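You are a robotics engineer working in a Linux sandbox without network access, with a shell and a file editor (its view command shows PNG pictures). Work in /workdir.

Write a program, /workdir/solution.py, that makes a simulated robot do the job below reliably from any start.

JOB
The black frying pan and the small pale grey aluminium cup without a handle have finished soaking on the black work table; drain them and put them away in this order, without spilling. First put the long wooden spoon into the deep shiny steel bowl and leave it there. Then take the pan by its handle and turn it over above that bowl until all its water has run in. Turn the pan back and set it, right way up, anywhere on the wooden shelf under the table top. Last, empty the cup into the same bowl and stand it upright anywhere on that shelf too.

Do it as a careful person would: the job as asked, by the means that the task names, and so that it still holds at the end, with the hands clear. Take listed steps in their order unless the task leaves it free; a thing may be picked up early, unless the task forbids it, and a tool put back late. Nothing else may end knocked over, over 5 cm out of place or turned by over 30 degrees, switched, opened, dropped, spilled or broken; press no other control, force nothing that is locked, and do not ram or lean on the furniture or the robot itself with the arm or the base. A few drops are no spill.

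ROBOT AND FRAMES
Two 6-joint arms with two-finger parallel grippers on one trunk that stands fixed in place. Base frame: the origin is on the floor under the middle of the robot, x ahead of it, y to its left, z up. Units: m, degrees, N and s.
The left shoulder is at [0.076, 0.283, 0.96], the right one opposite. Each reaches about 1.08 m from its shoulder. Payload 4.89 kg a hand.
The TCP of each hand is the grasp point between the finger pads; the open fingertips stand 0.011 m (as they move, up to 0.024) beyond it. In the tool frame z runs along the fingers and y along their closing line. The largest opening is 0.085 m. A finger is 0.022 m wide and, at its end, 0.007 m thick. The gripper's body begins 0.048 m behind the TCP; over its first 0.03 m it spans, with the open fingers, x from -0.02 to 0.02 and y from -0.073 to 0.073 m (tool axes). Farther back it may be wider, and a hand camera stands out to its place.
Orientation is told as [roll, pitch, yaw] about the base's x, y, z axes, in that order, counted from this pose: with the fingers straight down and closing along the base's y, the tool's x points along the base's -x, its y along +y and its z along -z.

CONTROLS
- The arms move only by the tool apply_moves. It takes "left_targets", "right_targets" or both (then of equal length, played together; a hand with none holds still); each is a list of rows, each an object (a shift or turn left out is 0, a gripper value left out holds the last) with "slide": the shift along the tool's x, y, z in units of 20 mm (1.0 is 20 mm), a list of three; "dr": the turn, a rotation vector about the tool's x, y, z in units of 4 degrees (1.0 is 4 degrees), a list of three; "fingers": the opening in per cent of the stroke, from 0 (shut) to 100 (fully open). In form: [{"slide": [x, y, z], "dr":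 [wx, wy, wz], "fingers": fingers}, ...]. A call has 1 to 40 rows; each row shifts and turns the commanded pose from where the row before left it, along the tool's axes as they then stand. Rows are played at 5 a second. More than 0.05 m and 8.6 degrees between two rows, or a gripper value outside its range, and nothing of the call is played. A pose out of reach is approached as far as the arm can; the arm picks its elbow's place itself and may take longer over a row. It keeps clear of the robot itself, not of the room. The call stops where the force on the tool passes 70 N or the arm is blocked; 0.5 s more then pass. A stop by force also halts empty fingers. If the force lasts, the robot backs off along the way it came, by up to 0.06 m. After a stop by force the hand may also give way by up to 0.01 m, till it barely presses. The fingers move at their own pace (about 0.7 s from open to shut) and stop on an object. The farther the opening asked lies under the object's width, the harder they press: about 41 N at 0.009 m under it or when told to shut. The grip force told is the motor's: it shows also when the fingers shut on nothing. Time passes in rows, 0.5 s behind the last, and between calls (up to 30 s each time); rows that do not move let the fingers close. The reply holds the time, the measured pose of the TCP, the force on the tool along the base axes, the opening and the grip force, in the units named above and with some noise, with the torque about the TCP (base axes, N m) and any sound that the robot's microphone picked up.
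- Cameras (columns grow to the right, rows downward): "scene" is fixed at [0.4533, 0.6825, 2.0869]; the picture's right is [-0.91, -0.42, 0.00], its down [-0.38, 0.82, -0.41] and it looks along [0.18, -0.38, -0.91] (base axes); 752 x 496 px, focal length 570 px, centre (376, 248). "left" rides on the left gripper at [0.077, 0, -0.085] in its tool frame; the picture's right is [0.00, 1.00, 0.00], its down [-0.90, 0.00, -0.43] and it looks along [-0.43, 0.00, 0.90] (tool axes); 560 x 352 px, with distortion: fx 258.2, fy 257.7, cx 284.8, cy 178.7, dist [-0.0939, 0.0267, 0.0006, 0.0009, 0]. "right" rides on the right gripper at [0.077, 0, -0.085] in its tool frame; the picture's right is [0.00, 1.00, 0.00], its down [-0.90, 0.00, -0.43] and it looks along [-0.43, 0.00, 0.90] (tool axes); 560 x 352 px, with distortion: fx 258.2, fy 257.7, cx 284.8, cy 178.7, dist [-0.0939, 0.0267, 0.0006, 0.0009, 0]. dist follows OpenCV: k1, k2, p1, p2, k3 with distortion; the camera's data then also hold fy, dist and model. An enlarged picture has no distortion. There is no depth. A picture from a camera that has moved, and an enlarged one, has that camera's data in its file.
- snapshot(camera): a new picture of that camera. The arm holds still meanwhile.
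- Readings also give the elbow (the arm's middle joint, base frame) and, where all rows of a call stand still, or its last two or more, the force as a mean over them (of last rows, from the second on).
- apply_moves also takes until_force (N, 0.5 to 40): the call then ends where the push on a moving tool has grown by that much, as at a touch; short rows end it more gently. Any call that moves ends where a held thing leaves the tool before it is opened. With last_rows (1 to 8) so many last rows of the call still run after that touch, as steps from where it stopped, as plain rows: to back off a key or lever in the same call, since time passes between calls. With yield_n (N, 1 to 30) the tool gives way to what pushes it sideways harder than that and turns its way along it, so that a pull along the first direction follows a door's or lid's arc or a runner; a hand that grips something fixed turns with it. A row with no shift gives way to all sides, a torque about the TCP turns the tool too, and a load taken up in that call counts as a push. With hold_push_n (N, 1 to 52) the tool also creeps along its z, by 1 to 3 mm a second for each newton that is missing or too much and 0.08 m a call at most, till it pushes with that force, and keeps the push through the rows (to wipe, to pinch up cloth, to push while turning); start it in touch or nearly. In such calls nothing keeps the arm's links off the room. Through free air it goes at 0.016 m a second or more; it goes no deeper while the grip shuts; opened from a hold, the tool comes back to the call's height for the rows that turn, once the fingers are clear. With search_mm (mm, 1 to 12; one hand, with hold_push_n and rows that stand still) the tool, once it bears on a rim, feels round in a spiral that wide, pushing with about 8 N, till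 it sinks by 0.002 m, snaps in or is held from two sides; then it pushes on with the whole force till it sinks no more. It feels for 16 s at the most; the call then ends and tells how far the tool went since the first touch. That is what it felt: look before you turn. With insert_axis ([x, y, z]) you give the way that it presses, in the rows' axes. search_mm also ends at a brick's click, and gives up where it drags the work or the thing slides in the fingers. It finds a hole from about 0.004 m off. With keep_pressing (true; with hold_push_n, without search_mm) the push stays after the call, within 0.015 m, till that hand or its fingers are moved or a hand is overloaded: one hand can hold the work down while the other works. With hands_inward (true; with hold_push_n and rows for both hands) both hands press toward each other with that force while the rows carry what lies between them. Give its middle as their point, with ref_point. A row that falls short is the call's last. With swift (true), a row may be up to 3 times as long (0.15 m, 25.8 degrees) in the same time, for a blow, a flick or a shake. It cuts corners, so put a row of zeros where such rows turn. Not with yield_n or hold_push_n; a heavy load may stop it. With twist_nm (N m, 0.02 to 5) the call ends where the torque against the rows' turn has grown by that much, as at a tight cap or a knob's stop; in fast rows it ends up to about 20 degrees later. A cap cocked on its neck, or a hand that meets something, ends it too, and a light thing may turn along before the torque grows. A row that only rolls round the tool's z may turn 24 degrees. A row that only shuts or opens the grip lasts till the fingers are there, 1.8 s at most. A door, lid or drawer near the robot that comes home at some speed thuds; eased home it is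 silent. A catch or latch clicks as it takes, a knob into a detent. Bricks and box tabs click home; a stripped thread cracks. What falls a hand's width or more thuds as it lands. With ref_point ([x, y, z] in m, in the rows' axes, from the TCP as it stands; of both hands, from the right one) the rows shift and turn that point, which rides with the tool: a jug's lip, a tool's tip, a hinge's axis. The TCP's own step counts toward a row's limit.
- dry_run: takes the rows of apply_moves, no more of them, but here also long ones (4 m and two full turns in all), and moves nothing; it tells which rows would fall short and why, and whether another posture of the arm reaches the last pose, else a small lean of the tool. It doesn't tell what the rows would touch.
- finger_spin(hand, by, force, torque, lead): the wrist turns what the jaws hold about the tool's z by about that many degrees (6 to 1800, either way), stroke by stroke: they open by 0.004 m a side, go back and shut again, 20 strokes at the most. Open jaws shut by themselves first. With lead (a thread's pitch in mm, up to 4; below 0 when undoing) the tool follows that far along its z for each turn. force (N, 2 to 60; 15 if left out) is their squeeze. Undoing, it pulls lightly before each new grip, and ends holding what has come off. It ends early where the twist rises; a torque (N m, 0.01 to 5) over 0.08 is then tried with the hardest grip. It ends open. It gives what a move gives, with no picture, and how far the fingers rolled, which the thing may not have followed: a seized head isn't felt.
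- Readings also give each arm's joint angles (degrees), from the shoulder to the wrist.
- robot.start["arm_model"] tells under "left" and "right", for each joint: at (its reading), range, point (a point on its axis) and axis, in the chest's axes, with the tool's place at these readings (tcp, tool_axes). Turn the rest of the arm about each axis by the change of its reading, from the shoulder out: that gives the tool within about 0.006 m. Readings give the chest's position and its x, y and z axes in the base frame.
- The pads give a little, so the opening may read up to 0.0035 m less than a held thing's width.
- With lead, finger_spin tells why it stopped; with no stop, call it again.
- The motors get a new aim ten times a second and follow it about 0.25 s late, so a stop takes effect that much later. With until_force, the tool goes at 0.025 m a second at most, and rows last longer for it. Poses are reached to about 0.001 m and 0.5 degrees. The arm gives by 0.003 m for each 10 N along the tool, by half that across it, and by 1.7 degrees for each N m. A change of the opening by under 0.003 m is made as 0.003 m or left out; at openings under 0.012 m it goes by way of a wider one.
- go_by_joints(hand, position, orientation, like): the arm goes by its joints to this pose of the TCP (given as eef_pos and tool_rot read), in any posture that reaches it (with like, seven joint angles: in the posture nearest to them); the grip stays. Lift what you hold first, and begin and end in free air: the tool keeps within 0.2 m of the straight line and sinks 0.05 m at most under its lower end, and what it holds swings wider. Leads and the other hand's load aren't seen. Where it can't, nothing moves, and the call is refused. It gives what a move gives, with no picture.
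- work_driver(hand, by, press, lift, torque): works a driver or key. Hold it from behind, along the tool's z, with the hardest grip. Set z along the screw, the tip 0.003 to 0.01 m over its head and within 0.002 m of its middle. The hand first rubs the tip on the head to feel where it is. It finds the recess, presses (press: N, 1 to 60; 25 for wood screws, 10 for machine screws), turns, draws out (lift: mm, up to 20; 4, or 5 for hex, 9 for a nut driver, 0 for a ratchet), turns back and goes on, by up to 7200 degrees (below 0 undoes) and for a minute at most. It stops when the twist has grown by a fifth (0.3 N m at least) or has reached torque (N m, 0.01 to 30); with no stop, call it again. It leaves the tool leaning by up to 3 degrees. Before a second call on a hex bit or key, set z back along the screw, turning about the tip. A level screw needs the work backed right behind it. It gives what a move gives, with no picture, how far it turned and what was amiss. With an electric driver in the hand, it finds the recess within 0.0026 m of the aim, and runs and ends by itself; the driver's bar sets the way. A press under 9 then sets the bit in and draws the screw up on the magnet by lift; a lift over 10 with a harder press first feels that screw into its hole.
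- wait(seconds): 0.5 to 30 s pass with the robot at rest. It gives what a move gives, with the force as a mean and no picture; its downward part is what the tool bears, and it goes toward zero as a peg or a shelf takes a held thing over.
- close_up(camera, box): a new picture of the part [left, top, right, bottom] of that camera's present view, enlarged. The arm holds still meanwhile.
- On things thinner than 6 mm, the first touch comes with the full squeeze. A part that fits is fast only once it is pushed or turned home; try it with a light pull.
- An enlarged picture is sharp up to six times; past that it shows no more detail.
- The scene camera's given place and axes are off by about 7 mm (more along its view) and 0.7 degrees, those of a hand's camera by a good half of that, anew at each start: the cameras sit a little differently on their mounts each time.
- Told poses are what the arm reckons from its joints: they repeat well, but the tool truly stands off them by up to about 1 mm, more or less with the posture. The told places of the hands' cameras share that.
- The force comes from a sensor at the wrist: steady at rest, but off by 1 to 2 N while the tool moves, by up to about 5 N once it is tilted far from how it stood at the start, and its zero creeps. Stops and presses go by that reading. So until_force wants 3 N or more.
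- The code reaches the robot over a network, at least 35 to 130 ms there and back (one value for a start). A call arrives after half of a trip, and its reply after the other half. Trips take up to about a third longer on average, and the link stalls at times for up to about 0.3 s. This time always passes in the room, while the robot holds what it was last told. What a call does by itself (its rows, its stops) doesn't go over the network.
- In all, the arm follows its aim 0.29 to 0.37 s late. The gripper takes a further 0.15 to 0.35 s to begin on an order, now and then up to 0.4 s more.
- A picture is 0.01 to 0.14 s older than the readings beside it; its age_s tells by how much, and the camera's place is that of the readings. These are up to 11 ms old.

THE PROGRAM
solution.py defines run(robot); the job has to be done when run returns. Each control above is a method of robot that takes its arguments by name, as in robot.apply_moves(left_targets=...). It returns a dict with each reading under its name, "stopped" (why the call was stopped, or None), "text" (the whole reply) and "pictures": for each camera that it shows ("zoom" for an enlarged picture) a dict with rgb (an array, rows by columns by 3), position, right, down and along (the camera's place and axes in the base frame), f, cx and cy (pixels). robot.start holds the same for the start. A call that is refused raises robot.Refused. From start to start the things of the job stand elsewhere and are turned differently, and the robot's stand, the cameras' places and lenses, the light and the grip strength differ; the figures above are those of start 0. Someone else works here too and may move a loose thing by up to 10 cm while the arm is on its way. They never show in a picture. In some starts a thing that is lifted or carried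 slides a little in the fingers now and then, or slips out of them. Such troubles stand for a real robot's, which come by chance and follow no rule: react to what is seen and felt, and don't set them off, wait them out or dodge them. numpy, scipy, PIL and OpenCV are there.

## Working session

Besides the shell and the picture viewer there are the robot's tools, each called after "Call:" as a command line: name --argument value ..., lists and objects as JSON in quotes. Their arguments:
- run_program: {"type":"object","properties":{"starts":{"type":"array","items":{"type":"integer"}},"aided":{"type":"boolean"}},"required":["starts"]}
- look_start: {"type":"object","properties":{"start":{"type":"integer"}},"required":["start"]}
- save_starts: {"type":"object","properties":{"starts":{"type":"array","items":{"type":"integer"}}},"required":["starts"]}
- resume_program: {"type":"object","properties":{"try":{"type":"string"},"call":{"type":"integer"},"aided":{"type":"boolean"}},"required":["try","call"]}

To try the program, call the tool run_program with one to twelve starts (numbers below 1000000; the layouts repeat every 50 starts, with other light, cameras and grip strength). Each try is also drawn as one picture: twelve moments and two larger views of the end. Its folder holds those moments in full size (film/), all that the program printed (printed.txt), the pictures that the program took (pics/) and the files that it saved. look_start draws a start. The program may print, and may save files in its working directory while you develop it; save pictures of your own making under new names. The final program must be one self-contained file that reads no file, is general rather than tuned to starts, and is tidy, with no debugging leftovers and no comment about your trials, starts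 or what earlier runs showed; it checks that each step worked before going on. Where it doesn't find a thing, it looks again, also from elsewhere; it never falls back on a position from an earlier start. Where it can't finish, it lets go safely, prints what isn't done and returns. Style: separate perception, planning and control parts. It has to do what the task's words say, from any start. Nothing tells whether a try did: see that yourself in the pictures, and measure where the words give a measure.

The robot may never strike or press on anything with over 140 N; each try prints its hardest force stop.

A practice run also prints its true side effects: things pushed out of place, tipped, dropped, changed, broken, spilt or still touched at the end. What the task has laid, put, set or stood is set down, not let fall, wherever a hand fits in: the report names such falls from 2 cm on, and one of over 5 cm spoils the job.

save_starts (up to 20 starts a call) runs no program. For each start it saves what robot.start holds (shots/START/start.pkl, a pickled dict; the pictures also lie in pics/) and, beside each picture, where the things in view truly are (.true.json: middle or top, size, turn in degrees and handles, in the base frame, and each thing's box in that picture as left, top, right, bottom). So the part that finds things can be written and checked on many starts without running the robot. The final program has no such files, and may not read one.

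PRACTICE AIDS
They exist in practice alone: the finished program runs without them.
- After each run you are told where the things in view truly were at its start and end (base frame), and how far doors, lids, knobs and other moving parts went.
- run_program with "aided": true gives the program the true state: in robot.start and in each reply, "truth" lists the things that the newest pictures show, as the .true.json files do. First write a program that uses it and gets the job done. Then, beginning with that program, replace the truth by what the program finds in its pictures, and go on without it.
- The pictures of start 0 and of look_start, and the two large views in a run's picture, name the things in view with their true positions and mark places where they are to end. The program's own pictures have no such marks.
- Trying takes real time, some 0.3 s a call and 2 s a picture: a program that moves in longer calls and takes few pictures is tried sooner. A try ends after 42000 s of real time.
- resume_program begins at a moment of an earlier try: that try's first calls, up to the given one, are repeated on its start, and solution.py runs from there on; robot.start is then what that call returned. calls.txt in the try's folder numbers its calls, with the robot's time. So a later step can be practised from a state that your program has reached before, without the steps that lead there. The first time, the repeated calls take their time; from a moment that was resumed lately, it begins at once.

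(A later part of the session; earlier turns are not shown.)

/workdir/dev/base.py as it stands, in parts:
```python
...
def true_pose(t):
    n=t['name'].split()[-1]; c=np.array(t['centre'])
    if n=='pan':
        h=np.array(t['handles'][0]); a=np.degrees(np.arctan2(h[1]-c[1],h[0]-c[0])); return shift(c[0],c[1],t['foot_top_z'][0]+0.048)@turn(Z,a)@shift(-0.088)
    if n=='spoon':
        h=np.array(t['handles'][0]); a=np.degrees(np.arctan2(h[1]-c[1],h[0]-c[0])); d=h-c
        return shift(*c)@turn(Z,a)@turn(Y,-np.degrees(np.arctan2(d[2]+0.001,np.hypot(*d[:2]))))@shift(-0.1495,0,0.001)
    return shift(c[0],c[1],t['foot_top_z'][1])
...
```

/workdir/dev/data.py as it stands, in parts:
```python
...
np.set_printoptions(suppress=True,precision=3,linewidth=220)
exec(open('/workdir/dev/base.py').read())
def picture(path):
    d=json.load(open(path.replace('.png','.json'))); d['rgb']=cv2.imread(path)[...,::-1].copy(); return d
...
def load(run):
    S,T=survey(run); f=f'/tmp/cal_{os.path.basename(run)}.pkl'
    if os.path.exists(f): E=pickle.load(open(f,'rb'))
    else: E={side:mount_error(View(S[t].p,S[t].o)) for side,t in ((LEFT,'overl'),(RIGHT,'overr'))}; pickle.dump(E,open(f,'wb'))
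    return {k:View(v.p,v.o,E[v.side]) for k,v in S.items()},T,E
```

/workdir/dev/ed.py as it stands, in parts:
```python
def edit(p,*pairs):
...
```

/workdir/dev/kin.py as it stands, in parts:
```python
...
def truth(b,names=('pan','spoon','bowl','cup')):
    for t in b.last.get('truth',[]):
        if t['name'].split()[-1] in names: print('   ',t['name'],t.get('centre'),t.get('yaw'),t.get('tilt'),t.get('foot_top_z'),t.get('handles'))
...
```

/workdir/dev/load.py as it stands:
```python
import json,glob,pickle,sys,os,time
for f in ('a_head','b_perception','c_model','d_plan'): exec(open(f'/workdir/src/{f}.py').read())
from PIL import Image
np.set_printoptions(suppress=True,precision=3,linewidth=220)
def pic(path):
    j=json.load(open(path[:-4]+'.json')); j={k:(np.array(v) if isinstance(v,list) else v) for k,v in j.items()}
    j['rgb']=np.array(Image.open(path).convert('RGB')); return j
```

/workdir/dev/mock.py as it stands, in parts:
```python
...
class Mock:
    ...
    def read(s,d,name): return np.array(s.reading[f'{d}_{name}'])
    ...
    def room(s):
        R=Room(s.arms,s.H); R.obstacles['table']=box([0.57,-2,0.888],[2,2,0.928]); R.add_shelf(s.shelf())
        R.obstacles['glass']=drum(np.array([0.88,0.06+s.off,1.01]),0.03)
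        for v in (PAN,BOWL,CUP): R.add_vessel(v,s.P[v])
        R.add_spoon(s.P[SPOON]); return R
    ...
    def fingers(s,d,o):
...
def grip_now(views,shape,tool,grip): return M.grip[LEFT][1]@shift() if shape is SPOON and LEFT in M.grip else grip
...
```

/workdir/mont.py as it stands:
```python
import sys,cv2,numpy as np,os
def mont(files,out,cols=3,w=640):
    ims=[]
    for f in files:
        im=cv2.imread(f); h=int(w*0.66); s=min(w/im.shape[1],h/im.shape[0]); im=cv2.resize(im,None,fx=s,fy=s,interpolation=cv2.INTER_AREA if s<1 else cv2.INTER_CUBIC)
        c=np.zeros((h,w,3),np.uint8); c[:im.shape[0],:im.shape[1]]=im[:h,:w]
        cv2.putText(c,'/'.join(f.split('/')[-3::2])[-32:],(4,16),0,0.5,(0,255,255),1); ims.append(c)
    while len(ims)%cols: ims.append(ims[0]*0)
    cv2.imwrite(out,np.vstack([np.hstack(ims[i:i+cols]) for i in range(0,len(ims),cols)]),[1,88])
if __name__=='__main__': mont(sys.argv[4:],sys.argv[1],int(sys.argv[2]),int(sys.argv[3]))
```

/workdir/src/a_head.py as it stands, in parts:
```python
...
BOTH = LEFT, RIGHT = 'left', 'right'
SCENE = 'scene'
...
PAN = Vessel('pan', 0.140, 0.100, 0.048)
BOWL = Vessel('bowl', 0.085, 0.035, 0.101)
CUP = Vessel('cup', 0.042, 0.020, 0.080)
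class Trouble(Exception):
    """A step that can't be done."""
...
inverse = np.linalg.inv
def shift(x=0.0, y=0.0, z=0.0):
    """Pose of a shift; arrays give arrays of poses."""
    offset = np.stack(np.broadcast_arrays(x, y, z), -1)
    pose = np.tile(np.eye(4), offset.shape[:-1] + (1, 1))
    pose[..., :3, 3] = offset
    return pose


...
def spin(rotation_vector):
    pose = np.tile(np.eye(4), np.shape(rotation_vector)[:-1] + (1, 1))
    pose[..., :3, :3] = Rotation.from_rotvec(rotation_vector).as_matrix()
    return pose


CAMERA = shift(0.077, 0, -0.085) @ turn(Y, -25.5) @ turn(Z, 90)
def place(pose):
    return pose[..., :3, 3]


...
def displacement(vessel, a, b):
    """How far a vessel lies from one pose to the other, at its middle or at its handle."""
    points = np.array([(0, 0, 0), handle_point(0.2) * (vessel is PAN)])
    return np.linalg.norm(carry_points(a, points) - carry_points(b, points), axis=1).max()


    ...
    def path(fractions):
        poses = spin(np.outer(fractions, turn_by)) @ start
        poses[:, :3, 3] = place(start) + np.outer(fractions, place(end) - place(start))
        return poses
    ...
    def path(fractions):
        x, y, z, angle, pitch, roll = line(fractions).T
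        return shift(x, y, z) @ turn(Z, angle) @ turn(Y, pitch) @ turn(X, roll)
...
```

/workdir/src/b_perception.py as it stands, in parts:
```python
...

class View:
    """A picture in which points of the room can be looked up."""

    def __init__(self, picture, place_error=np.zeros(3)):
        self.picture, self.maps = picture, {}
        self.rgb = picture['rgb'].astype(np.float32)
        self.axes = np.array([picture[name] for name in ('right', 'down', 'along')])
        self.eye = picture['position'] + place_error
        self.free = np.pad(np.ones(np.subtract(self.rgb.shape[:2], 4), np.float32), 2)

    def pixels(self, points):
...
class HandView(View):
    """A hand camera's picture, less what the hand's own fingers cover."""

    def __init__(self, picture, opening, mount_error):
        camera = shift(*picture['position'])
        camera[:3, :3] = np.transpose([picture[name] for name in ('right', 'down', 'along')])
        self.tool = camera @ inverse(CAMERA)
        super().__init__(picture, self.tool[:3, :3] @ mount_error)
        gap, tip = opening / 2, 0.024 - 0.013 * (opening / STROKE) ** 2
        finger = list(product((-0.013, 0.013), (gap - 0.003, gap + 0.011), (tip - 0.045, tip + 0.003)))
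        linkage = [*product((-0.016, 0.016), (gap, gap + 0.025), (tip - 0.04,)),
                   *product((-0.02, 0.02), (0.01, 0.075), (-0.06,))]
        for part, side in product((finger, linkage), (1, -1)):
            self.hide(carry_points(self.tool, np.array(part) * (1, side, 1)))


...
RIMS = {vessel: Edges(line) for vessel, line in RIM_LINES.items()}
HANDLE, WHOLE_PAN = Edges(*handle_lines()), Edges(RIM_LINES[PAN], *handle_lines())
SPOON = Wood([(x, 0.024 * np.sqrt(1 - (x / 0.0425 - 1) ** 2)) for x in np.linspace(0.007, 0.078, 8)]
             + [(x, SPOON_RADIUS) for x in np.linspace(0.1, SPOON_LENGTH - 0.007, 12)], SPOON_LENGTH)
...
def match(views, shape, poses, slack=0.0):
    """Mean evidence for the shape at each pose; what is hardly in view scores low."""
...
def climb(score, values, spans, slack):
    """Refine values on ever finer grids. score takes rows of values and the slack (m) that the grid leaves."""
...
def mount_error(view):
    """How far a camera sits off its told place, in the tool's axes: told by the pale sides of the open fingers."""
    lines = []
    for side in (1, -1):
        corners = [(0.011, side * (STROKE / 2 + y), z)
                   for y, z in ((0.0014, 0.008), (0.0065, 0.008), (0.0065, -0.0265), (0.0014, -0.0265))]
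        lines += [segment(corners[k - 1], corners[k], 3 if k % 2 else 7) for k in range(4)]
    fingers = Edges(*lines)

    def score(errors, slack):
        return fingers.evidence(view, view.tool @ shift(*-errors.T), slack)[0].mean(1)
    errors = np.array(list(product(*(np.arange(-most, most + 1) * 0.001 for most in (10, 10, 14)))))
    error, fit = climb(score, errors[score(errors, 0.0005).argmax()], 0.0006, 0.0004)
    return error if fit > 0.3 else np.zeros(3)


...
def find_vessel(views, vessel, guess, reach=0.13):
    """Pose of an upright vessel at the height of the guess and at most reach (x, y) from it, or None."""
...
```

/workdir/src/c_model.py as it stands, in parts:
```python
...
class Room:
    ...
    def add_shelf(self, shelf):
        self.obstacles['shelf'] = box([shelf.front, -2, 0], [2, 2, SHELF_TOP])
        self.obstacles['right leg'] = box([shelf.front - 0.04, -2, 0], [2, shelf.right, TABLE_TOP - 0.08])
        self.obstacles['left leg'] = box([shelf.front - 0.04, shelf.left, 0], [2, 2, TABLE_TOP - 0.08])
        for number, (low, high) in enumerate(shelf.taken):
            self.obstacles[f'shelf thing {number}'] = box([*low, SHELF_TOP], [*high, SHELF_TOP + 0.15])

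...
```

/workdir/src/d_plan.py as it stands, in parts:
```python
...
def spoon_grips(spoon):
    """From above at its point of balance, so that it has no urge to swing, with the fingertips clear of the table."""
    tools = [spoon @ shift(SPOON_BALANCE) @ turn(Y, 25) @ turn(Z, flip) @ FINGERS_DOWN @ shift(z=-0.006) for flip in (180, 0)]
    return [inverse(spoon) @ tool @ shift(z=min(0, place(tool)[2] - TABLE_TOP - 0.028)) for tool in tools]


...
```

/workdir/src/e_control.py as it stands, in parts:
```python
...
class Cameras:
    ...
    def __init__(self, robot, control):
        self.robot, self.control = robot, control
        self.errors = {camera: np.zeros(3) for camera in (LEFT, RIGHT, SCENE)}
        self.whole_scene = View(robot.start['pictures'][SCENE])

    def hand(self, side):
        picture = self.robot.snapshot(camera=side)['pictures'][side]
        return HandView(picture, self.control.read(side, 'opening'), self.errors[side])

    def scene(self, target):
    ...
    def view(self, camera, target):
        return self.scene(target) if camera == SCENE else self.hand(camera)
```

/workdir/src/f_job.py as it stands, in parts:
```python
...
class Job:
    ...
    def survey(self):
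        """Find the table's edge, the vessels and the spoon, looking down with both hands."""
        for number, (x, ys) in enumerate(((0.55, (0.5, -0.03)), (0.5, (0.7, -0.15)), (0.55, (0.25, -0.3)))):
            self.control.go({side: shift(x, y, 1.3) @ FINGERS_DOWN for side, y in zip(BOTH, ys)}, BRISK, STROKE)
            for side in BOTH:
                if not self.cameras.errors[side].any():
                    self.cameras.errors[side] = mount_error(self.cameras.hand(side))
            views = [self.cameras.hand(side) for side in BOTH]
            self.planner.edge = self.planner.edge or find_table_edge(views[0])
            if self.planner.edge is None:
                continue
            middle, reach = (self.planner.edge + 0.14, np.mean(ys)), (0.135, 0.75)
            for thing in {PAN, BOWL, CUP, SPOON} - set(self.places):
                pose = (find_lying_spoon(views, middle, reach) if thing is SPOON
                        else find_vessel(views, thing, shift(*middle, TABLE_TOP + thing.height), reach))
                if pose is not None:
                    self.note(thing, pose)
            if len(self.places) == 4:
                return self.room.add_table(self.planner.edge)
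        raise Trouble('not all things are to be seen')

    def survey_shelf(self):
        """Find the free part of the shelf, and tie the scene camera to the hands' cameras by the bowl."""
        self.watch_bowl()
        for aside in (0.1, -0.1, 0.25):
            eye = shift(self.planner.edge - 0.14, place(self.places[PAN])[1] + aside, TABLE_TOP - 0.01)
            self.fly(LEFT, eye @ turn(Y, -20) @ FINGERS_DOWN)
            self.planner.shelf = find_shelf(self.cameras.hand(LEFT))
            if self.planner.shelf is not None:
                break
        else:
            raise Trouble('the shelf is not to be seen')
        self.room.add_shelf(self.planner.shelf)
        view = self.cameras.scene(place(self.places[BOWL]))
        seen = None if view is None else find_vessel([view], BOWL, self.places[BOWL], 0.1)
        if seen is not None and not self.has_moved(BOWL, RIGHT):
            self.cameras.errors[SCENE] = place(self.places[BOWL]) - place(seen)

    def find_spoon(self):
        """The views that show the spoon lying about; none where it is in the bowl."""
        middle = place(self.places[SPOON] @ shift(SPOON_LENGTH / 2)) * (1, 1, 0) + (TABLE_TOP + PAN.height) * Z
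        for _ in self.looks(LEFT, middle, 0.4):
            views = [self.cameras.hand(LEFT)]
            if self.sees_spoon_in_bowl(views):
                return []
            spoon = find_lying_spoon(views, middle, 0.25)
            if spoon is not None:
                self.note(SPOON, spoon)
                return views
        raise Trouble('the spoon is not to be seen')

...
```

View /workdir/v/a.jpg

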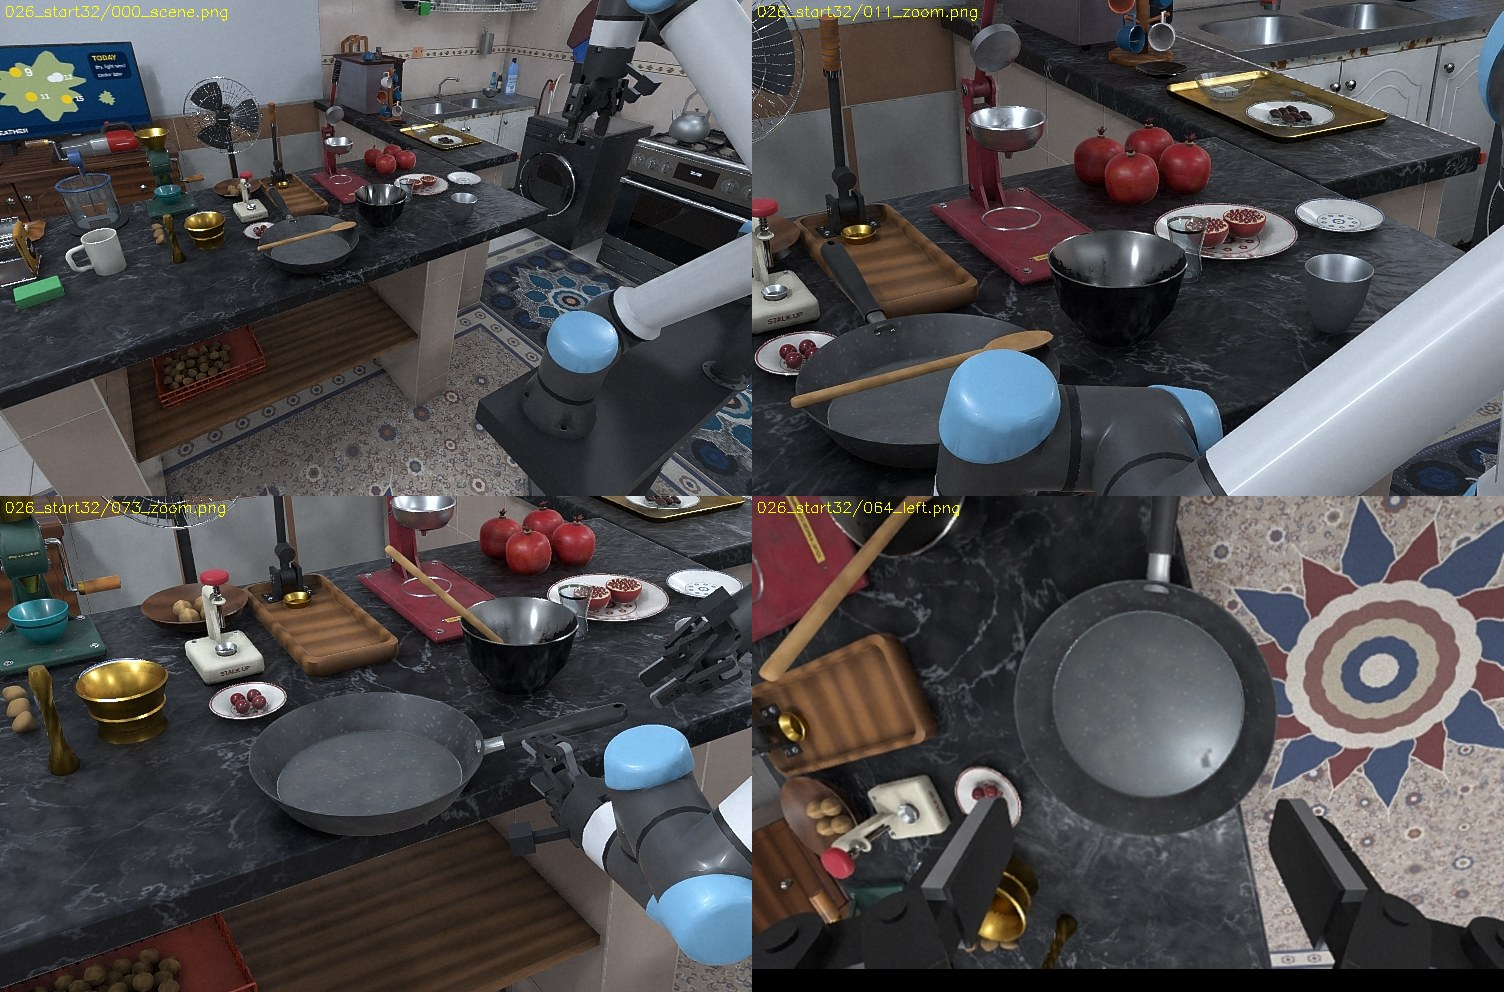

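```bash
cd /workdir; cat dev/ed.py; cat > /tmp/e1.py <<'EOF'
import sys; sys.path.insert(0,'/workdir/dev')
from ed import edit
edit('/workdir/src/b_perception.py',
(('''    def __init__(self, picture, place_error=np.zeros(3)):''','''        self.free = np.pad('''),
'''    def __init__(self, picture, error=np.eye(4)):
        self.picture, self.maps = picture, {}
        self.rgb = picture['rgb'].astype(np.float32)
        camera = told_camera(picture) @ error
        self.axes, self.eye = camera[:3, :3].T, place(camera)
'''),
('''class View:
    """A picture in which points of the room can be looked up."""
''','''def told_camera(picture):
    camera = shift(*picture['position'])
    camera[:3, :3] = np.transpose([picture[name] for name in ('right', 'down', 'along')])
    return camera


class View:
    """A picture in which points of the room can be looked up. The error is the camera's pose in its told frame."""
'''),
(('''    def __init__(self, picture, opening, mount_error):''','''        gap, tip ='''),
'''    def __init__(self, picture, error, opening):
        super().__init__(picture, error)
        self.tool = told_camera(picture) @ inverse(CAMERA)
'''),
('''    """How far a camera sits off its told place, in the tool's axes: told by the pale sides of the open fingers."""''',
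 '''    """The error of a hand's camera, told by the pale sides of the open fingers."""'''),
('''    return error if fit > 0.3 else np.zeros(3)
''','''    return inverse(CAMERA) @ shift(*error * (fit > 0.3)) @ CAMERA


def aim_error(view, places):
    """The error of the scene camera, told by the vessels whose places the hands' cameras have measured."""
    camera = told_camera(view.picture)

    def errors(values):
        return spin(np.radians(values[:, :3])) @ shift(z=values[:, 3])

    def score(values, slack):
        changes = camera @ inverse(errors(values)) @ inverse(camera)
        fits = [match([view], shape, changes @ places[vessel], slack) for vessel, shape in {**RIMS, PAN: WHOLE_PAN}.items()]
        return np.mean(fits, axis=0) - values ** 2 @ (0.003, 0.003, 0.005, 20)
    angles = np.arange(-2.1, 2.11, 0.15)
    options = np.array(list(product(angles, angles, (-0.8, 0, 0.8), (0,))))
    values, fit = climb(score, options[score(options, 0.0025).argmax()], (0.1, 0.1, 0.3, 0.008), 0.002)
    aim_error.fit = fit, values
    return errors(values[None])[0]
'''))
EOF
python3 /tmp/e1.py; sed -n 30,75p src/b_perception.py
cat > /tmp/t1.py <<'EOF'
exec(open('/workdir/dev/load.py').read())
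exec(open('/workdir/dev/base.py').read())
for k in range(40):
    T={}
    for f in glob.glob(f'/workdir/shots/{k}/pics/*.true.json'):
        for t in json.load(open(f))['things']: T[t['name'].split()[-1]]=t
    st=pickle.load(open(f'/workdir/shots/{k}/start.pkl','rb'))
    if not all(n in T for n in ('pan','bowl','cup')): print(k,'missing'); continue
    P={v:true_pose(T[v.name]) for v in (PAN,BOWL,CUP)}
    t=time.process_time(); E=aim_error(View(st['pictures']['scene']),P); t=time.process_time()-t
    v=View(st['pictures']['scene'],E); out=[]
    for V in P:
        r=find_vessel([v],V,P[V]); out.append(f"{V.name} {find_vessel.fit:.2f} "+('NONE' if r is None else f'{displacement(V,r,P[V])*1000:.0f}'))
    print(k,f'{aim_error.fit[0]:.2f}',aim_error.fit[1],f'dip{np.degrees(np.arcsin(-v.axes[2,2])):.0f} cpu{t:.1f}',*out)
EOF
OMP_NUM_THREADS=1 python3 /tmp/t1.py
```

```text
def edit(p,*pairs):
    s=open(p).read()
    for a,b in pairs:
        if isinstance(a,tuple):
            i=s.index(a[0]); j=s.index(a[1],i) if a[1] else len(s); s=s[:i]+b+s[j:]
        else:
            assert s.count(a)==1,(p,a,s.count(a)); s=s.replace(a,b)
    open(p,'w').write(s)
    return cv2.remap(image, pixels, None, cv2.INTER_LINEAR)


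def level_grid(xs, ys, z):
    return np.dstack(np.broadcast_arrays(xs[:, None], ys, z))


def told_camera(picture):
    camera = shift(*picture['position'])
    camera[:3, :3] = np.transpose([picture[name] for name in ('right', 'down', 'along')])
    return camera


class View:
    """A picture in which points of the room can be looked up. The error is the camera's pose in its told frame."""

    def __init__(self, picture, error=np.eye(4)):
        self.picture, self.maps = picture, {}
        self.rgb = picture['rgb'].astype(np.float32)
        camera = told_camera(picture) @ error
        self.axes, self.eye = camera[:3, :3].T, place(camera)
        self.free = np.pad(np.ones(np.subtract(self.rgb.shape[:2], 4), np.float32), 2)

    def pixels(self, points):
        local = ((points - self.eye) @ self.axes.T).astype(np.float32)
        depth = np.maximum(local[..., 2], 0.4 * np.linalg.norm(local, axis=-1))
        x, y = local[..., 0] / depth, local[..., 1] / depth
        k1, k2, p1, p2, k3 = self.picture.get('dist', [0] * 5)
        r2 = x * x + y * y
        gain = 1 + r2 * (k1 + r2 * (k2 + r2 * k3))
        u = self.picture['f'] * (x * gain + 2 * p1 * x * y + p2 * (r2 + 2 * x * x))
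        v = self.picture.get('fy', self.picture['f']) * (y * gain + 2 * p2 * x * y + p1 * (r2 + 2 * y * y))
        pixels = np.stack([u + self.picture['cx'], v + self.picture['cy']], -1)
        return np.where(local[..., 2:] > 0, pixels, -1).astype(np.float32)

    def hide(self, points):
        """Leave out the part of the picture that a body with these corners covers."""
        pixels = self.pixels(points)
        if np.all(pixels != -1):
            cv2.fillConvexPoly(self.free, cv2.convexHull(pixels.astype(np.int32)), 0)

    def map(self, kind, blur):
        blur = round(2 * np.clip(blur, 0.5, 10)) / 2
        if (kind, blur) not in self.maps:
            self.maps[kind, blur] = blurred(kind(self.rgb), blur)
        return self.maps[kind, blur]
0 0.42 [ 0.46  -0.494 -0.149 -0.001] dip65 cpu0.2 pan 0.38 2 bowl 0.46 1 cup 0.44 1
1 0.44 [ 0.249  0.78   0.341 -0.003] dip70 cpu0.2 pan 0.37 1 bowl 0.47 1 cup 0.54 2
2 0.44 [-0.631  0.255  0.327  0.002] dip63 cpu0.2 pan 0.40 1 bowl 0.46 0 cup 0.47 1
3 0.26 [ 0.2    0.867 -0.252  0.004] dip37 cpu0.2 pan 0.32 3 bowl 0.22 NONE cup 0.30 NONE
4 0.47 [-0.132  0.066  0.315  0.002] dip66 cpu0.1 pan 0.40 1 bowl 0.49 0 cup 0.52 0
5 0.30 [-0.201  0.534  0.207 -0.004] dip40 cpu0.2 pan 0.32 3 bowl 0.28 1 cup 0.31 1
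6 0.46 [-0.636  0.079 -0.149  0.013] dip74 cpu0.2 pan 0.40 1 bowl 0.51 1 cup 0.51 1
7 0.47 [-0.172 -0.544 -0.221 -0.002] dip76 cpu0.2 pan 0.39 3 bowl 0.53 0 cup 0.53 0
8 0.47 [-0.174  0.96   0.232 -0.014] dip76 cpu0.2 pan 0.38 1 bowl 0.51 1 cup 0.54 1
9 0.34 [-0.495  0.747 -0.374 -0.002] dip51 cpu0.2 pan 0.31 3 bowl 0.37 1 cup 0.37 0
10 0.48 [ 0.016 -0.285  0.346  0.001] dip75 cpu0.2 pan 0.36 3 bowl 0.52 0 cup 0.56 0
11 0.44 [ 0.305 -0.471  0.    -0.004] dip66 cpu0.2 pan 0.37 1 bowl 0.47 1 cup 0.52 2
12 0.46 [-0.373 -0.097  0.678 -0.003] dip75 cpu0.2 pan 0.35 2 bowl 0.51 0 cup 0.55 1
13 0.38 [ 0.324 -0.295  0.345 -0.001] dip39 cpu0.2 pan 0.32 20 bowl 0.42 1 cup 0.43 3
14 0.37 [-0.3    0.056 -0.518  0.004] dip34 cpu0.2 pan 0.32 3 bowl 0.34 1 cup 0.47 1
15 0.30 [-0.542  0.917  0.708 -0.001] dip32 cpu0.2 pan 0.31 2 bowl 0.28 1 cup 0.35 4
16 0.47 [-0.186  0.372  0.88  -0.007] dip72 cpu0.2 pan 0.41 1 bowl 0.49 0 cup 0.53 0
17 0.41 [-0.222  0.438  0.355 -0.015] dip50 cpu0.2 pan 0.38 2 bowl 0.42 1 cup 0.47 1
18 0.29 [-0.588 -0.435  0.216 -0.002] dip42 cpu0.2 pan 0.32 1 bowl 0.27 1 cup 0.30 NONE
19 0.46 [-0.241  0.215  0.31   0.004] dip69 cpu0.2 pan 0.39 1 bowl 0.50 1 cup 0.52 1
20 0.43 [ 0.254  0.54   0.308 -0.004] dip69 cpu0.2 pan 0.37 0 bowl 0.45 1 cup 0.47 1
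21 0.44 [ 0.194 -0.325  0.33  -0.006] dip72 cpu0.2 pan 0.38 1 bowl 0.51 0 cup 0.44 1
22 0.47 [ 0.651  0.525 -0.273  0.005] dip69 cpu0.2 pan 0.37 2 bowl 0.52 1 cup 0.55 1
23 0.47 [0.611 0.077 0.057 0.002] dip75 cpu0.2 pan 0.36 2 bowl 0.53 0 cup 0.55 1
24 0.46 [-0.269 -0.94  -0.496  0.   ] dip77 cpu0.2 pan 0.38 1 bowl 0.51 0 cup 0.52 1
25 0.46 [-0.03  -0.311  0.898  0.009] dip71 cpu0.2 pan 0.39 0 bowl 0.51 0 cup 0.52 1
26 0.32 [0.356 0.254 0.155 0.002] dip38 cpu0.1 pan 0.30 1 bowl 0.38 1 cup 0.27 NONE
27 0.47 [ 0.295 -0.558  0.062  0.003] dip69 cpu0.2 pan 0.40 1 bowl 0.49 1 cup 0.54 1
28 0.31 [ 0.25  -0.164  0.023  0.008] dip35 cpu0.1 pan 0.33 3 bowl 0.33 1 cup 0.28 NONE
29 0.33 [-0.053 -0.329  0.145 -0.006] dip48 cpu0.2 pan 0.31 3 bowl 0.34 1 cup 0.36 1
30 0.32 [-0.032 -0.45  -0.514  0.003] dip33 cpu0.2 pan 0.27 5 bowl 0.30 2 cup 0.41 1
31 0.25 [ 0.704 -0.557 -0.535 -0.007] dip31 cpu0.2 pan 0.30 4 bowl 0.22 NONE cup 0.26 NONE
32 0.32 [ 0.367  0.559 -0.558 -0.003] dip31 cpu0.2 pan 0.29 2 bowl 0.29 1 cup 0.40 1
33 0.45 [-0.304 -0.421  0.118 -0.004] dip79 cpu0.2 pan 0.37 2 bowl 0.50 0 cup 0.51 0
34 0.27 [-0.127  1.355 -0.232  0.002] dip39 cpu0.1 pan 0.31 3 bowl 0.25 0 cup 0.27 NONE
35 0.45 [ 0.114 -1.732  0.414 -0.001] dip75 cpu0.2 pan 0.37 0 bowl 0.48 1 cup 0.53 1
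36 0.36 [-0.379 -0.155  0.481 -0.004] dip56 cpu0.1 pan 0.27 2 bowl 0.37 1 cup 0.47 1
37 0.46 [ 0.02  -0.224 -0.207 -0.004] dip74 cpu0.2 pan 0.37 1 bowl 0.50 0 cup 0.52 0
38 0.28 [-0.176 -0.14   0.777  0.008] dip38 cpu0.2 pan 0.33 3 bowl 0.28 1 cup 0.26 NONE
39 0.46 [ 0.686 -0.789  0.233 -0.005] dip70 cpu0.2 pan 0.40 1 bowl 0.48 0 cup 0.52 0
```

```bash
cd /workdir; for r in runs/023* runs/026*; do echo $r; grep -B0 -A12 -m1 "take l" $r/printed.txt | grep "grip_now\|fit_spoon\|  #" | cut -c1-150; done; sed -n 1,45p runs/026_start26/calls.txt | cut -c1-120 | sed -n 20,45p; ls runs/026_start26 runs/026_start26/pics | grep -v json | head -n 36 | tr '\n' ' '
```

```text
runs/023_start0
   t=36 #25 grip_now 0.46 [ 0. -0.  0.] cpu0.1
  #29 apply t=42.4 real=8/2.8 | l F[0.3, -0.2, 1.1] T[-0.04, 0.09, 0.03] o10.9 stopped in row 9 (left hand): the force on the tool changed by as much 
   t=47 #33 fit_spoon fit0.51 [0, -1, 15] h0.4 p2.3 r0.0 cpu0.1
runs/023_start26
   t=34 #25 grip_now 0.36 [-2. -0.  1.] cpu0.1
  #29 apply t=39.4 real=7/2.4 | l F[0.7, -1.0, 0.9] T[0.05, 0.15, 0.08] o10.8 stopped in row 9 (left hand): the force on the tool changed by as much a
   t=44 #33 fit_spoon fit0.51 [2, 2, 7] h0.1 p-2.6 r-0.0 cpu0.1
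runs/023_start32
   t=35 #25 grip_now 0.24 [-4. -4. -9.] cpu0.1
  #29 apply t=40.6 real=7/2.4 | l F[0.7, -0.1, 0.9] T[-0.04, 0.05, 0.08] o10.8 stopped in row 9 (left hand): the force on the tool changed by as much 
   t=45 #33 fit_spoon fit0.52 [0, -2, 7] h-0.1 p4.9 r-0.0 cpu0.1
runs/023_start33
   t=36 #25 grip_now 0.47 [-7.  1.  1.] cpu0.1
  #29 apply t=41.5 real=7/2.4 | l F[-0.1, -0.6, 0.1] T[0.07, -0.03, 0.06] o10.9 stopped in row 9 (left hand): the force on the tool changed by as much
   t=46 #33 fit_spoon fit0.49 [0, 2, 10] h-0.7 p2.0 r-0.0 cpu0.1
runs/023_start5
   t=36 #25 grip_now 0.46 [-2.  7.  1.] cpu0.1
  #29 apply t=41.9 real=8/2.6 | l F[0.7, -0.8, -0.4] T[0.05, 0.15, 0.08] o10.9 stopped in row 9 (left hand): the force on the tool changed by as much 
   t=47 #33 fit_spoon fit0.52 [1, 1, 12] h-0.1 p-0.3 r0.0 cpu0.1
runs/026_start16
   t=36 #26 grip_now 0.45 [3. 2. 0.] cpu0.1
  #30 apply t=42.7 real=7/2.6 | l F[0.1, 0.3, -0.2] T[-0.05, -0.01, 0.03] o10.9 stopped in row 9 (left hand): the force on the tool changed by as much
   t=47 #34 fit_spoon fit0.45 [6, 5, 1] h1.3 p-10.8 r0.0 cpu0.1
runs/026_start26
   t=35 #26 grip_now 0.38 [-1. -2.  2.] cpu0.1
  #30 apply t=40.9 real=7/2.5 | l F[0.4, -1.1, 0.2] T[0.11, 0.09, 0.07] o10.8 stopped in row 9 (left hand): the force on the tool changed by as much a
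   t=46 #34 fit_spoon fit0.51 [2, 2, 8] h0.2 p-2.1 r-0.0 cpu0.1
runs/026_start32
   t=36 #26 grip_now 0.29 [ 3.  2. 12.] cpu0.1
   t=47 #34 fit_spoon fit0.51 [6, 7, 6] h1.4 p-7.6 r0.0 cpu0.1
runs/026_start36
   t=35 #26 grip_now 0.31 [5. 7. 3.] cpu0.1
   t=46 #34 fit_spoon fit0.52 [-2, 1, 6] h-0.6 p3.4 r0.0 cpu0.1
runs/026_start39
   t=35 #26 grip_now 0.43 [ 0. 11.  8.] cpu0.1
   t=45 #34 fit_spoon fit0.49 [-2, 1, 6] h-0.7 p3.5 r0.0 cpu0.1
20 28.0 s apply_moves
21 28.1 s snapshot
22 30.4 s apply_moves
23 30.6 s snapshot
24 35.0 s apply_moves
25 35.0 s snapshot
26 35.1 s snapshot
27 35.2 s snapshot
28 38.4 s apply_moves
29 38.5 s snapshot
30 40.9 s apply_moves
31 41.0 s snapshot
32 42.6 s apply_moves
33 45.5 s apply_moves
34 45.6 s snapshot
35 45.8 s snapshot
36 48.1 s apply_moves
37 48.2 s snapshot
38 48.4 s snapshot
39 48.5 s snapshot
40 54.1 s apply_moves
41 59.4 s apply_moves
42 59.5 s snapshot
43 62.5 s apply_moves
44 65.8 s apply_moves
45 67.4 s apply_moves
runs/026_start26: calls.txt film film.png pics printed.txt solution.py  runs/026_start26/pics: 000_left.png 000_right.png 000_scene.png 002_left.png 003_right.png 004_left.png 005_right.png 008_right.png 010_left.png 011_zoom.png 012_right.png 013_right.png 016_left.png 018_left.png 021_left.png 025_left.png 027_left.png 030_left.png 031_right.png 032_right.png 034_left.png 037_right.png 040_left.png 041_right.png 044_left.png 045_right.png 046_right.png 
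```

```bash
cd /workdir; python3 mont.py v/a.jpg 3 560 runs/026_start32/pics/030_left.png runs/026_start32/pics/031_right.png runs/026_start32/pics/034_left.png runs/026_start39/pics/030_left.png runs/026_start39/pics/031_right.png runs/026_start39/pics/034_left.png  runs/026_start26/pics/030_left.png runs/026_start26/pics/031_right.png runs/026_start26/pics/034_left.png
```

```text
(no output)
```

View /workdir/v/a.jpg

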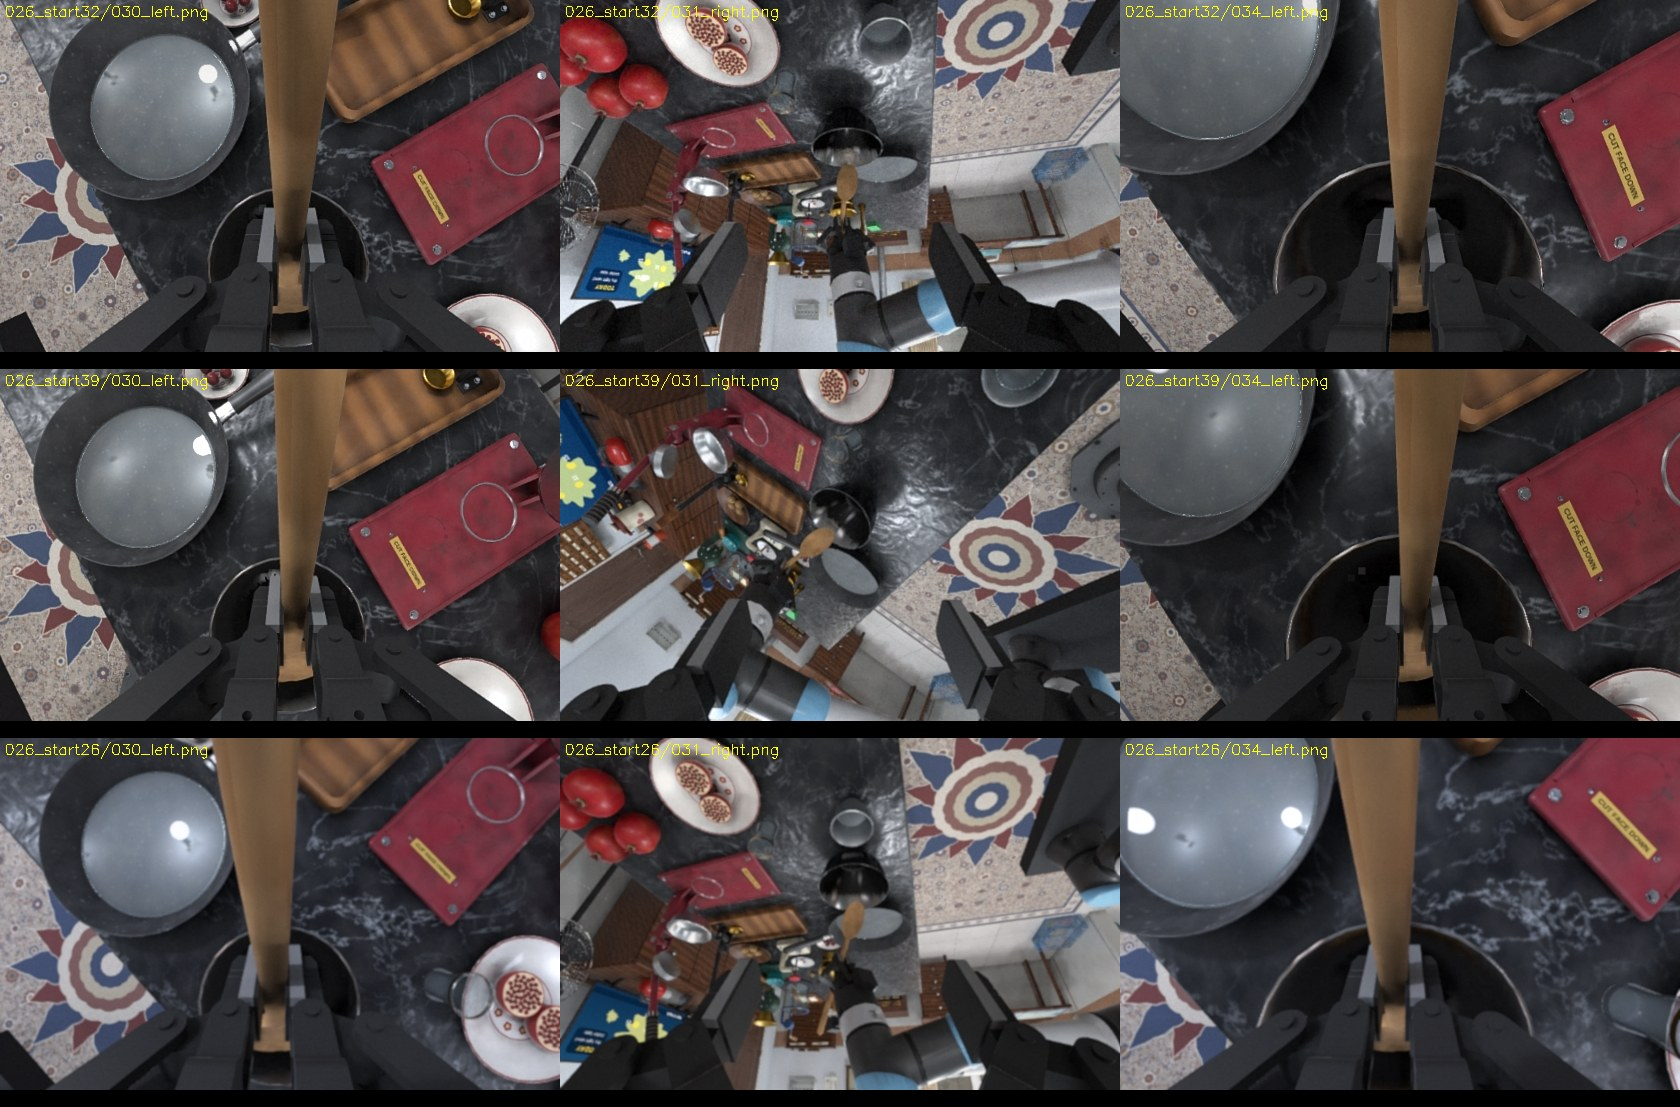

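```bash
cd /workdir; cat > /tmp/e2.py <<'EOF'
import sys; sys.path.insert(0,'/workdir/dev')
from ed import edit
edit('/workdir/src/e_control.py',
('''        self.errors = {camera: np.zeros(3) for camera in (LEFT, RIGHT, SCENE)}
''','''        self.errors = {}
'''),
('''        return HandView(picture, self.control.read(side, 'opening'), self.errors[side])
''','''        opening = self.control.read(side, 'opening')
        if side not in self.errors:
            self.errors[side] = mount_error(HandView(picture, np.eye(4), opening))
        return HandView(picture, self.errors[side], opening)
'''))
edit('/workdir/src/f_job.py',
('''            for side in BOTH:
                if not self.cameras.errors[side].any():
                    self.cameras.errors[side] = mount_error(self.cameras.hand(side))
''',''),
('''            if len(self.places) == 4:
''','''            if len(self.places) == 4:
                self.cameras.errors[SCENE] = aim_error(self.cameras.whole_scene, self.places)
'''),
('''        """Find the free part of the shelf, and tie the scene camera to the hands' cameras by the bowl."""
''','''        """Find the free part of the shelf, looking under the table's edge."""
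'''),
(('''            if self.planner.shelf is not None:
                break''','''    def find_spoon(self)'''),'''            if self.planner.shelf is not None:
                return self.room.add_shelf(self.planner.shelf)
        raise Trouble('the shelf is not to be seen')

'''))
EOF
python3 /tmp/e2.py
cat > /tmp/t2.py <<'EOF'
exec(open('/workdir/dev/load.py').read())
for r in sorted(glob.glob('/workdir/runs/02[36]_*')):
    fs=sorted(glob.glob(r+'/pics/*.png')); 
    E={s:mount_error(HandView(pic([f for f in fs if s in f][1]),np.eye(4),0.085)) for s in BOTH}
    i=next(i for i,f in enumerate(fs) if 'left' in f and 'right' in fs[i+1] and int(f.split('/')[-1][:3])>20)
    views=[HandView(pic(fs[i]),E[LEFT],0.0108),HandView(pic(fs[i+1]),E[RIGHT],0.085)]
    grip=spoon_grips(shift(0.7,0.5,0.985))[0]; tool=views[0].tool
    grip_now(views,SPOON,tool,grip)
    print(r[-11:],fs[i][-12:],f'{match(views,SPOON,(tool@inverse(grip))[None])[0]:.2f} {grip_now.fit[0]:.2f}',grip_now.fit[1]*[1000,1000,1],[round(float(match([v],SPOON,(tool@inverse(grip))[None])[0]),2) for v in views],place(E[LEFT])*1000)
EOF
OMP_NUM_THREADS=1 python3 /tmp/t2.py
```

```text
/023_start0 029_left.png 0.45 0.46 [0.    1.175 0.   ] [0.32, 0.4] [ 0.829 -1.885 -1.514]
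023_start26 029_left.png 0.36 0.37 [-1.602  0.     1.391] [0.26, 0.32] [4.744 1.625 7.675]
023_start32 029_left.png 0.18 0.21 [ 0.151 -0.026 -4.644] [0.31, 0.09] [-1.984  1.026  8.962]
023_start33 028_left.png 0.32 0.44 [-6.998  4.04   1.625] [0.24, 0.26] [-2.418 -1.326  1.776]
/023_start5 029_left.png 0.36 0.45 [-2.647  8.223  0.684] [0.31, 0.3] [1.739 2.861 1.936]
026_start16 030_left.png 0.43 0.45 [2.528 0.944 0.   ] [0.2, 0.41] [-1.672 -0.942  0.155]
026_start26 030_left.png 0.37 0.38 [-1.168 -1.519  1.916] [0.26, 0.33] [4.744 1.586 7.689]
026_start32 030_left.png 0.20 0.29 [3.236 6.889 9.764] [0.22, 0.14] [-1.984  1.026  8.962]
026_start36 030_left.png 0.28 0.34 [3.334 6.401 0.   ] [0.3, 0.21] [-1.448 -2.998  1.396]
026_start39 030_left.png 0.22 0.41 [ 0.098 12.753  9.234] [0.25, 0.15] [-4.087  0.703  0.125]
```

```bash
cd /workdir; cat > /tmp/t3.py <<'EOF'
exec(open('/workdir/dev/load.py').read())
for r in sorted(glob.glob('/workdir/runs/02[36]_*')):
    fs=glob.glob(r+'/**/truth.jsonl',recursive=True) or glob.glob(r+'/pics/*.true.json')
    if not fs: print(r,os.listdir(r)); continue
    L=[json.loads(l) for l in open(fs[0])]
    for l in L:
        T={t['name'].split()[-1]:t for t in l['truth']}
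        if l['n']>36 and 'spoon' in T and 'bowl' in T:
            s,b=T['spoon'],T['bowl']; print(r[-11:],np.array(s['centre'])-b['centre'],s['tilt'],s['foot_top_z'],np.array(s['handles'][0])-b['centre']); break
EOF
OMP_NUM_THREADS=1 python3 /tmp/t3.py; ls runs/026_start26/film | head -n 20
```

```text
/023_start0 [0.05  0.053 0.057] 41 [0.93, 1.14] [0.083 0.085 0.095]
023_start26 [0.055 0.049 0.053] 42 [0.924, 1.138] [0.09  0.079 0.092]
023_start32 [-0.002  0.072  0.056] 44 [0.924, 1.145] [-0.001  0.116  0.096]
023_start33 [0.052 0.053 0.054] 40 [0.928, 1.136] [0.085 0.087 0.091]
/023_start5 [0.052 0.05  0.056] 44 [0.924, 1.144] [0.083 0.082 0.096]
026_start16 [0.043 0.059 0.055] 49 [0.919, 1.147] [0.07  0.096 0.094]
026_start26 [0.055 0.05  0.053] 42 [0.924, 1.138] [0.089 0.08  0.092]
026_start32 [0.036 0.062 0.056] 46 [0.922, 1.147] [0.058 0.101 0.096]
026_start36 [0.055 0.05  0.054] 43 [0.923, 1.142] [0.089 0.08  0.093]
026_start39 [0.041 0.061 0.054] 43 [0.924, 1.14] [0.067 0.098 0.093]
00_0s.png
01_22s.png
02_35s.png
03_54s.png
04_76s.png
05_97s.png
06_115s.png
07_145s.png
08_173s.png
09_213s.png
10_242s.png
11_272s.png
```

```bash
cd /workdir; cat > /tmp/t4.py <<'EOF'
import json,glob,pickle,numpy as np
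for k in range(40):
    T={}
    for f in glob.glob(f'/workdir/shots/{k}/pics/*.true.json'):
        for t in json.load(open(f))['things']: T[t['name'].split()[-1]]=t
    st=pickle.load(open(f'/workdir/shots/{k}/start.pkl','rb'))
    print(k,[T[n]['centre'][:2] for n in ('pan','bowl','cup')],T['pan']['yaw'],T['spoon']['centre'][:2] if 'spoon' in T else '',T['spoon']['yaw'],np.round(st['left_eef_pos'],2),np.round(st['right_eef_pos'],2))
EOF
python3 /tmp/t4.py | cut -c1-170
```

```text
0 [[0.818, 0.5], [0.679, 0.142], [0.671, -0.114]] 0.0 [0.731, 0.5] -90.0 [0.45 0.33 1.28] [ 0.39 -0.04  1.28]
1 [[0.818, 0.5], [0.708, 0.163], [0.748, -0.147]] 0.0 [0.731, 0.5] -90.0 [0.36 0.31 1.31] [ 0.38 -0.06  1.32]
2 [[0.818, 0.5], [0.788, 0.199], [0.727, -0.016]] 0.0 [0.731, 0.5] -90.0 [0.32 0.35 1.36] [0.39 0.01 1.33]
3 [[0.818, 0.5], [0.717, 0.196], [0.657, -0.13]] 0.0 [0.731, 0.5] -90.0 [0.45 0.44 1.28] [ 0.39 -0.    1.32]
4 [[0.818, 0.5], [0.819, 0.223], [0.677, -0.109]] 0.0 [0.731, 0.5] -90.0 [0.36 0.31 1.34] [ 0.38 -0.06  1.32]
5 [[0.818, 0.6], [0.718, 0.218], [0.615, 0.044]] 0.0 [0.731, 0.6] -90.0 [0.32 0.35 1.33] [ 0.39 -0.01  1.28]
6 [[0.818, 0.5], [0.674, 0.212], [0.637, -0.035]] 0.0 [0.731, 0.5] -90.0 [0.36 0.31 1.33] [0.39 0.02 1.28]
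7 [[0.818, 0.5], [0.724, 0.194], [0.639, -0.057]] 0.0 [0.731, 0.5] -90.0 [0.41 0.38 1.28] [ 0.38 -0.06  1.33]
8 [[0.818, 0.5], [0.644, 0.202], [0.68, -0.151]] 0.0 [0.731, 0.5] -90.0 [0.34 0.33 1.32] [ 0.39 -0.    1.31]
9 [[0.818, 0.5], [0.685, 0.232], [0.759, -0.012]] 0.0 [0.731, 0.5] -90.0 [0.44 0.35 1.28] [ 0.38 -0.05  1.28]
10 [[0.818, 0.5], [0.723, 0.116], [0.685, -0.183]] 0.0 [0.731, 0.5] -90.0 [0.44 0.35 1.28] [ 0.38 -0.05  1.28]
11 [[0.818, 0.5], [0.665, 0.19], [0.727, -0.062]] 0.0 [0.731, 0.5] -90.0 [0.34 0.33 1.38] [ 0.39 -0.01  1.28]
12 [[0.818, 0.5], [0.749, 0.22], [0.749, -0.188]] 0.0 [0.731, 0.5] -90.0 [0.31 0.23 1.36] [ 0.38 -0.06  1.31]
13 [[0.818, 0.5], [0.749, 0.221], [0.761, 0.004]] 0.0 [0.731, 0.5] -90.0 [0.43 0.36 1.28] [ 0.39 -0.    1.28]
14 [[0.818, 0.5], [0.677, 0.19], [0.649, -0.028]] 0.0 [0.731, 0.5] -90.0 [0.35 0.32 1.37] [ 0.39 -0.01  1.28]
15 [[0.818, 0.5], [0.684, 0.196], [0.634, -0.183]] 0.0 [0.731, 0.5] -90.0 [0.37 0.3  1.35] [ 0.38 -0.07  1.31]
16 [[0.818, 0.5], [0.805, 0.246], [0.671, 0.026]] 0.0 [0.731, 0.5] -90.0 [0.31 0.36 1.37] [ 0.39 -0.02  1.32]
17 [[0.818, 0.5], [0.722, 0.181], [0.739, -0.163]] 0.0 [0.731, 0.5] -90.0 [0.45 0.33 1.28] [ 0.39 -0.05  1.32]
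18 [[0.818, 0.5], [0.681, 0.165], [0.71, -0.132]] 0.0 [0.731, 0.5] -90.0 [0.36 0.31 1.32] [ 0.39 -0.01  1.28]
19 [[0.818, 0.5], [0.709, 0.23], [0.64, 0.055]] 0.0 [0.731, 0.5] -90.0 [0.36 0.31 1.33] [ 0.39 -0.01  1.32]
20 [[0.818, 0.5], [0.712, 0.115], [0.725, -0.119]] 0.0 [0.731, 0.5] -90.0 [0.4  0.4  1.28] [ 0.38 -0.05  1.28]
21 [[0.818, 0.5], [0.672, 0.233], [0.629, -0.188]] 0.0 [0.731, 0.5] -90.0 [0.39 0.4  1.31] [ 0.38 -0.07  1.28]
22 [[0.818, 0.5], [0.708, 0.21], [0.637, -0.063]] 0.0 [0.731, 0.5] -90.0 [0.36 0.31 1.3 ] [ 0.38 -0.05  1.33]
23 [[0.818, 0.5], [0.664, 0.209], [0.734, -0.171]] 0.0 [0.731, 0.5] -90.0 [0.43 0.36 1.28] [ 0.39 -0.01  1.28]
24 [[0.818, 0.5], [0.689, 0.201], [0.751, -0.034]] 0.0 [0.731, 0.5] -90.0 [0.36 0.31 1.36] [ 0.38 -0.05  1.28]
25 [[0.818, 0.5], [0.647, 0.222], [0.609, -0.139]] 0.0 [0.731, 0.5] -90.0 [0.34 0.33 1.36] [ 0.39 -0.03  1.31]
26 [[0.818, 0.5], [0.718, 0.216], [0.684, 0.064]] 0.0 [0.731, 0.5] -90.0 [0.44 0.35 1.28] [ 0.39 -0.01  1.32]
27 [[0.818, 0.5], [0.727, 0.243], [0.754, -0.02]] 0.0 [0.731, 0.5] -90.0 [0.41 0.38 1.3 ] [ 0.39 -0.04  1.32]
28 [[0.818, 0.5], [0.76, 0.224], [0.738, -0.162]] 0.0 [0.731, 0.5] -90.0 [0.36 0.31 1.32] [ 0.38 -0.05  1.28]
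29 [[0.818, 0.5], [0.656, 0.235], [0.742, 0.073]] 0.0 [0.731, 0.5] -90.0 [0.38 0.41 1.3 ] [ 0.39 -0.02  1.28]
30 [[0.818, 0.5], [0.719, 0.218], [0.63, -0.137]] 0.0 [0.731, 0.5] -90.0 [0.33 0.34 1.37] [ 0.38 -0.06  1.28]
31 [[0.818, 0.5], [0.681, 0.131], [0.73, -0.105]] 0.0 [0.731, 0.5] -90.0 [0.36 0.31 1.35] [ 0.39 -0.02  1.33]
32 [[0.818, 0.7], [0.79, 0.426], [0.666, 0.182]] 0.0 [0.731, 0.7] -90.0 [0.23 0.31 1.34] [0.38 0.06 1.28]
33 [[0.818, 0.6], [0.77, 0.3], [0.624, 0.327]] 0.0 [0.731, 0.6] -90.0 [0.28 0.38 1.36] [0.39 0.04 1.28]
34 [[0.818, 0.5], [0.788, 0.23], [0.733, -0.125]] 0.0 [0.731, 0.5] -90.0 [0.46 0.33 1.28] [ 0.39 -0.04  1.31]
35 [[0.818, 0.5], [0.676, 0.153], [0.77, -0.01]] 0.0 [0.731, 0.5] -90.0 [0.46 0.49 1.28] [ 0.39 -0.01  1.28]
36 [[0.818, 0.5], [0.643, 0.215], [0.809, 0.157]] 0.0 [0.731, 0.5] -90.0 [0.45 0.44 1.28] [ 0.39 -0.02  1.28]
37 [[0.818, 0.5], [0.808, 0.212], [0.632, 0.033]] 0.0 [0.731, 0.5] -90.0 [0.43 0.36 1.28] [0.39 0.02 1.28]
38 [[0.818, 0.5], [0.708, 0.215], [0.645, -0.067]] 0.0 [0.731, 0.5] -90.0 [0.35 0.32 1.32] [ 0.39 -0.    1.32]
39 [[0.818, 0.5], [0.812, 0.208], [0.687, -0.19]] 0.0 [0.731, 0.5] -90.0 [0.37 0.29 1.34] [ 0.38 -0.05  1.33]
```

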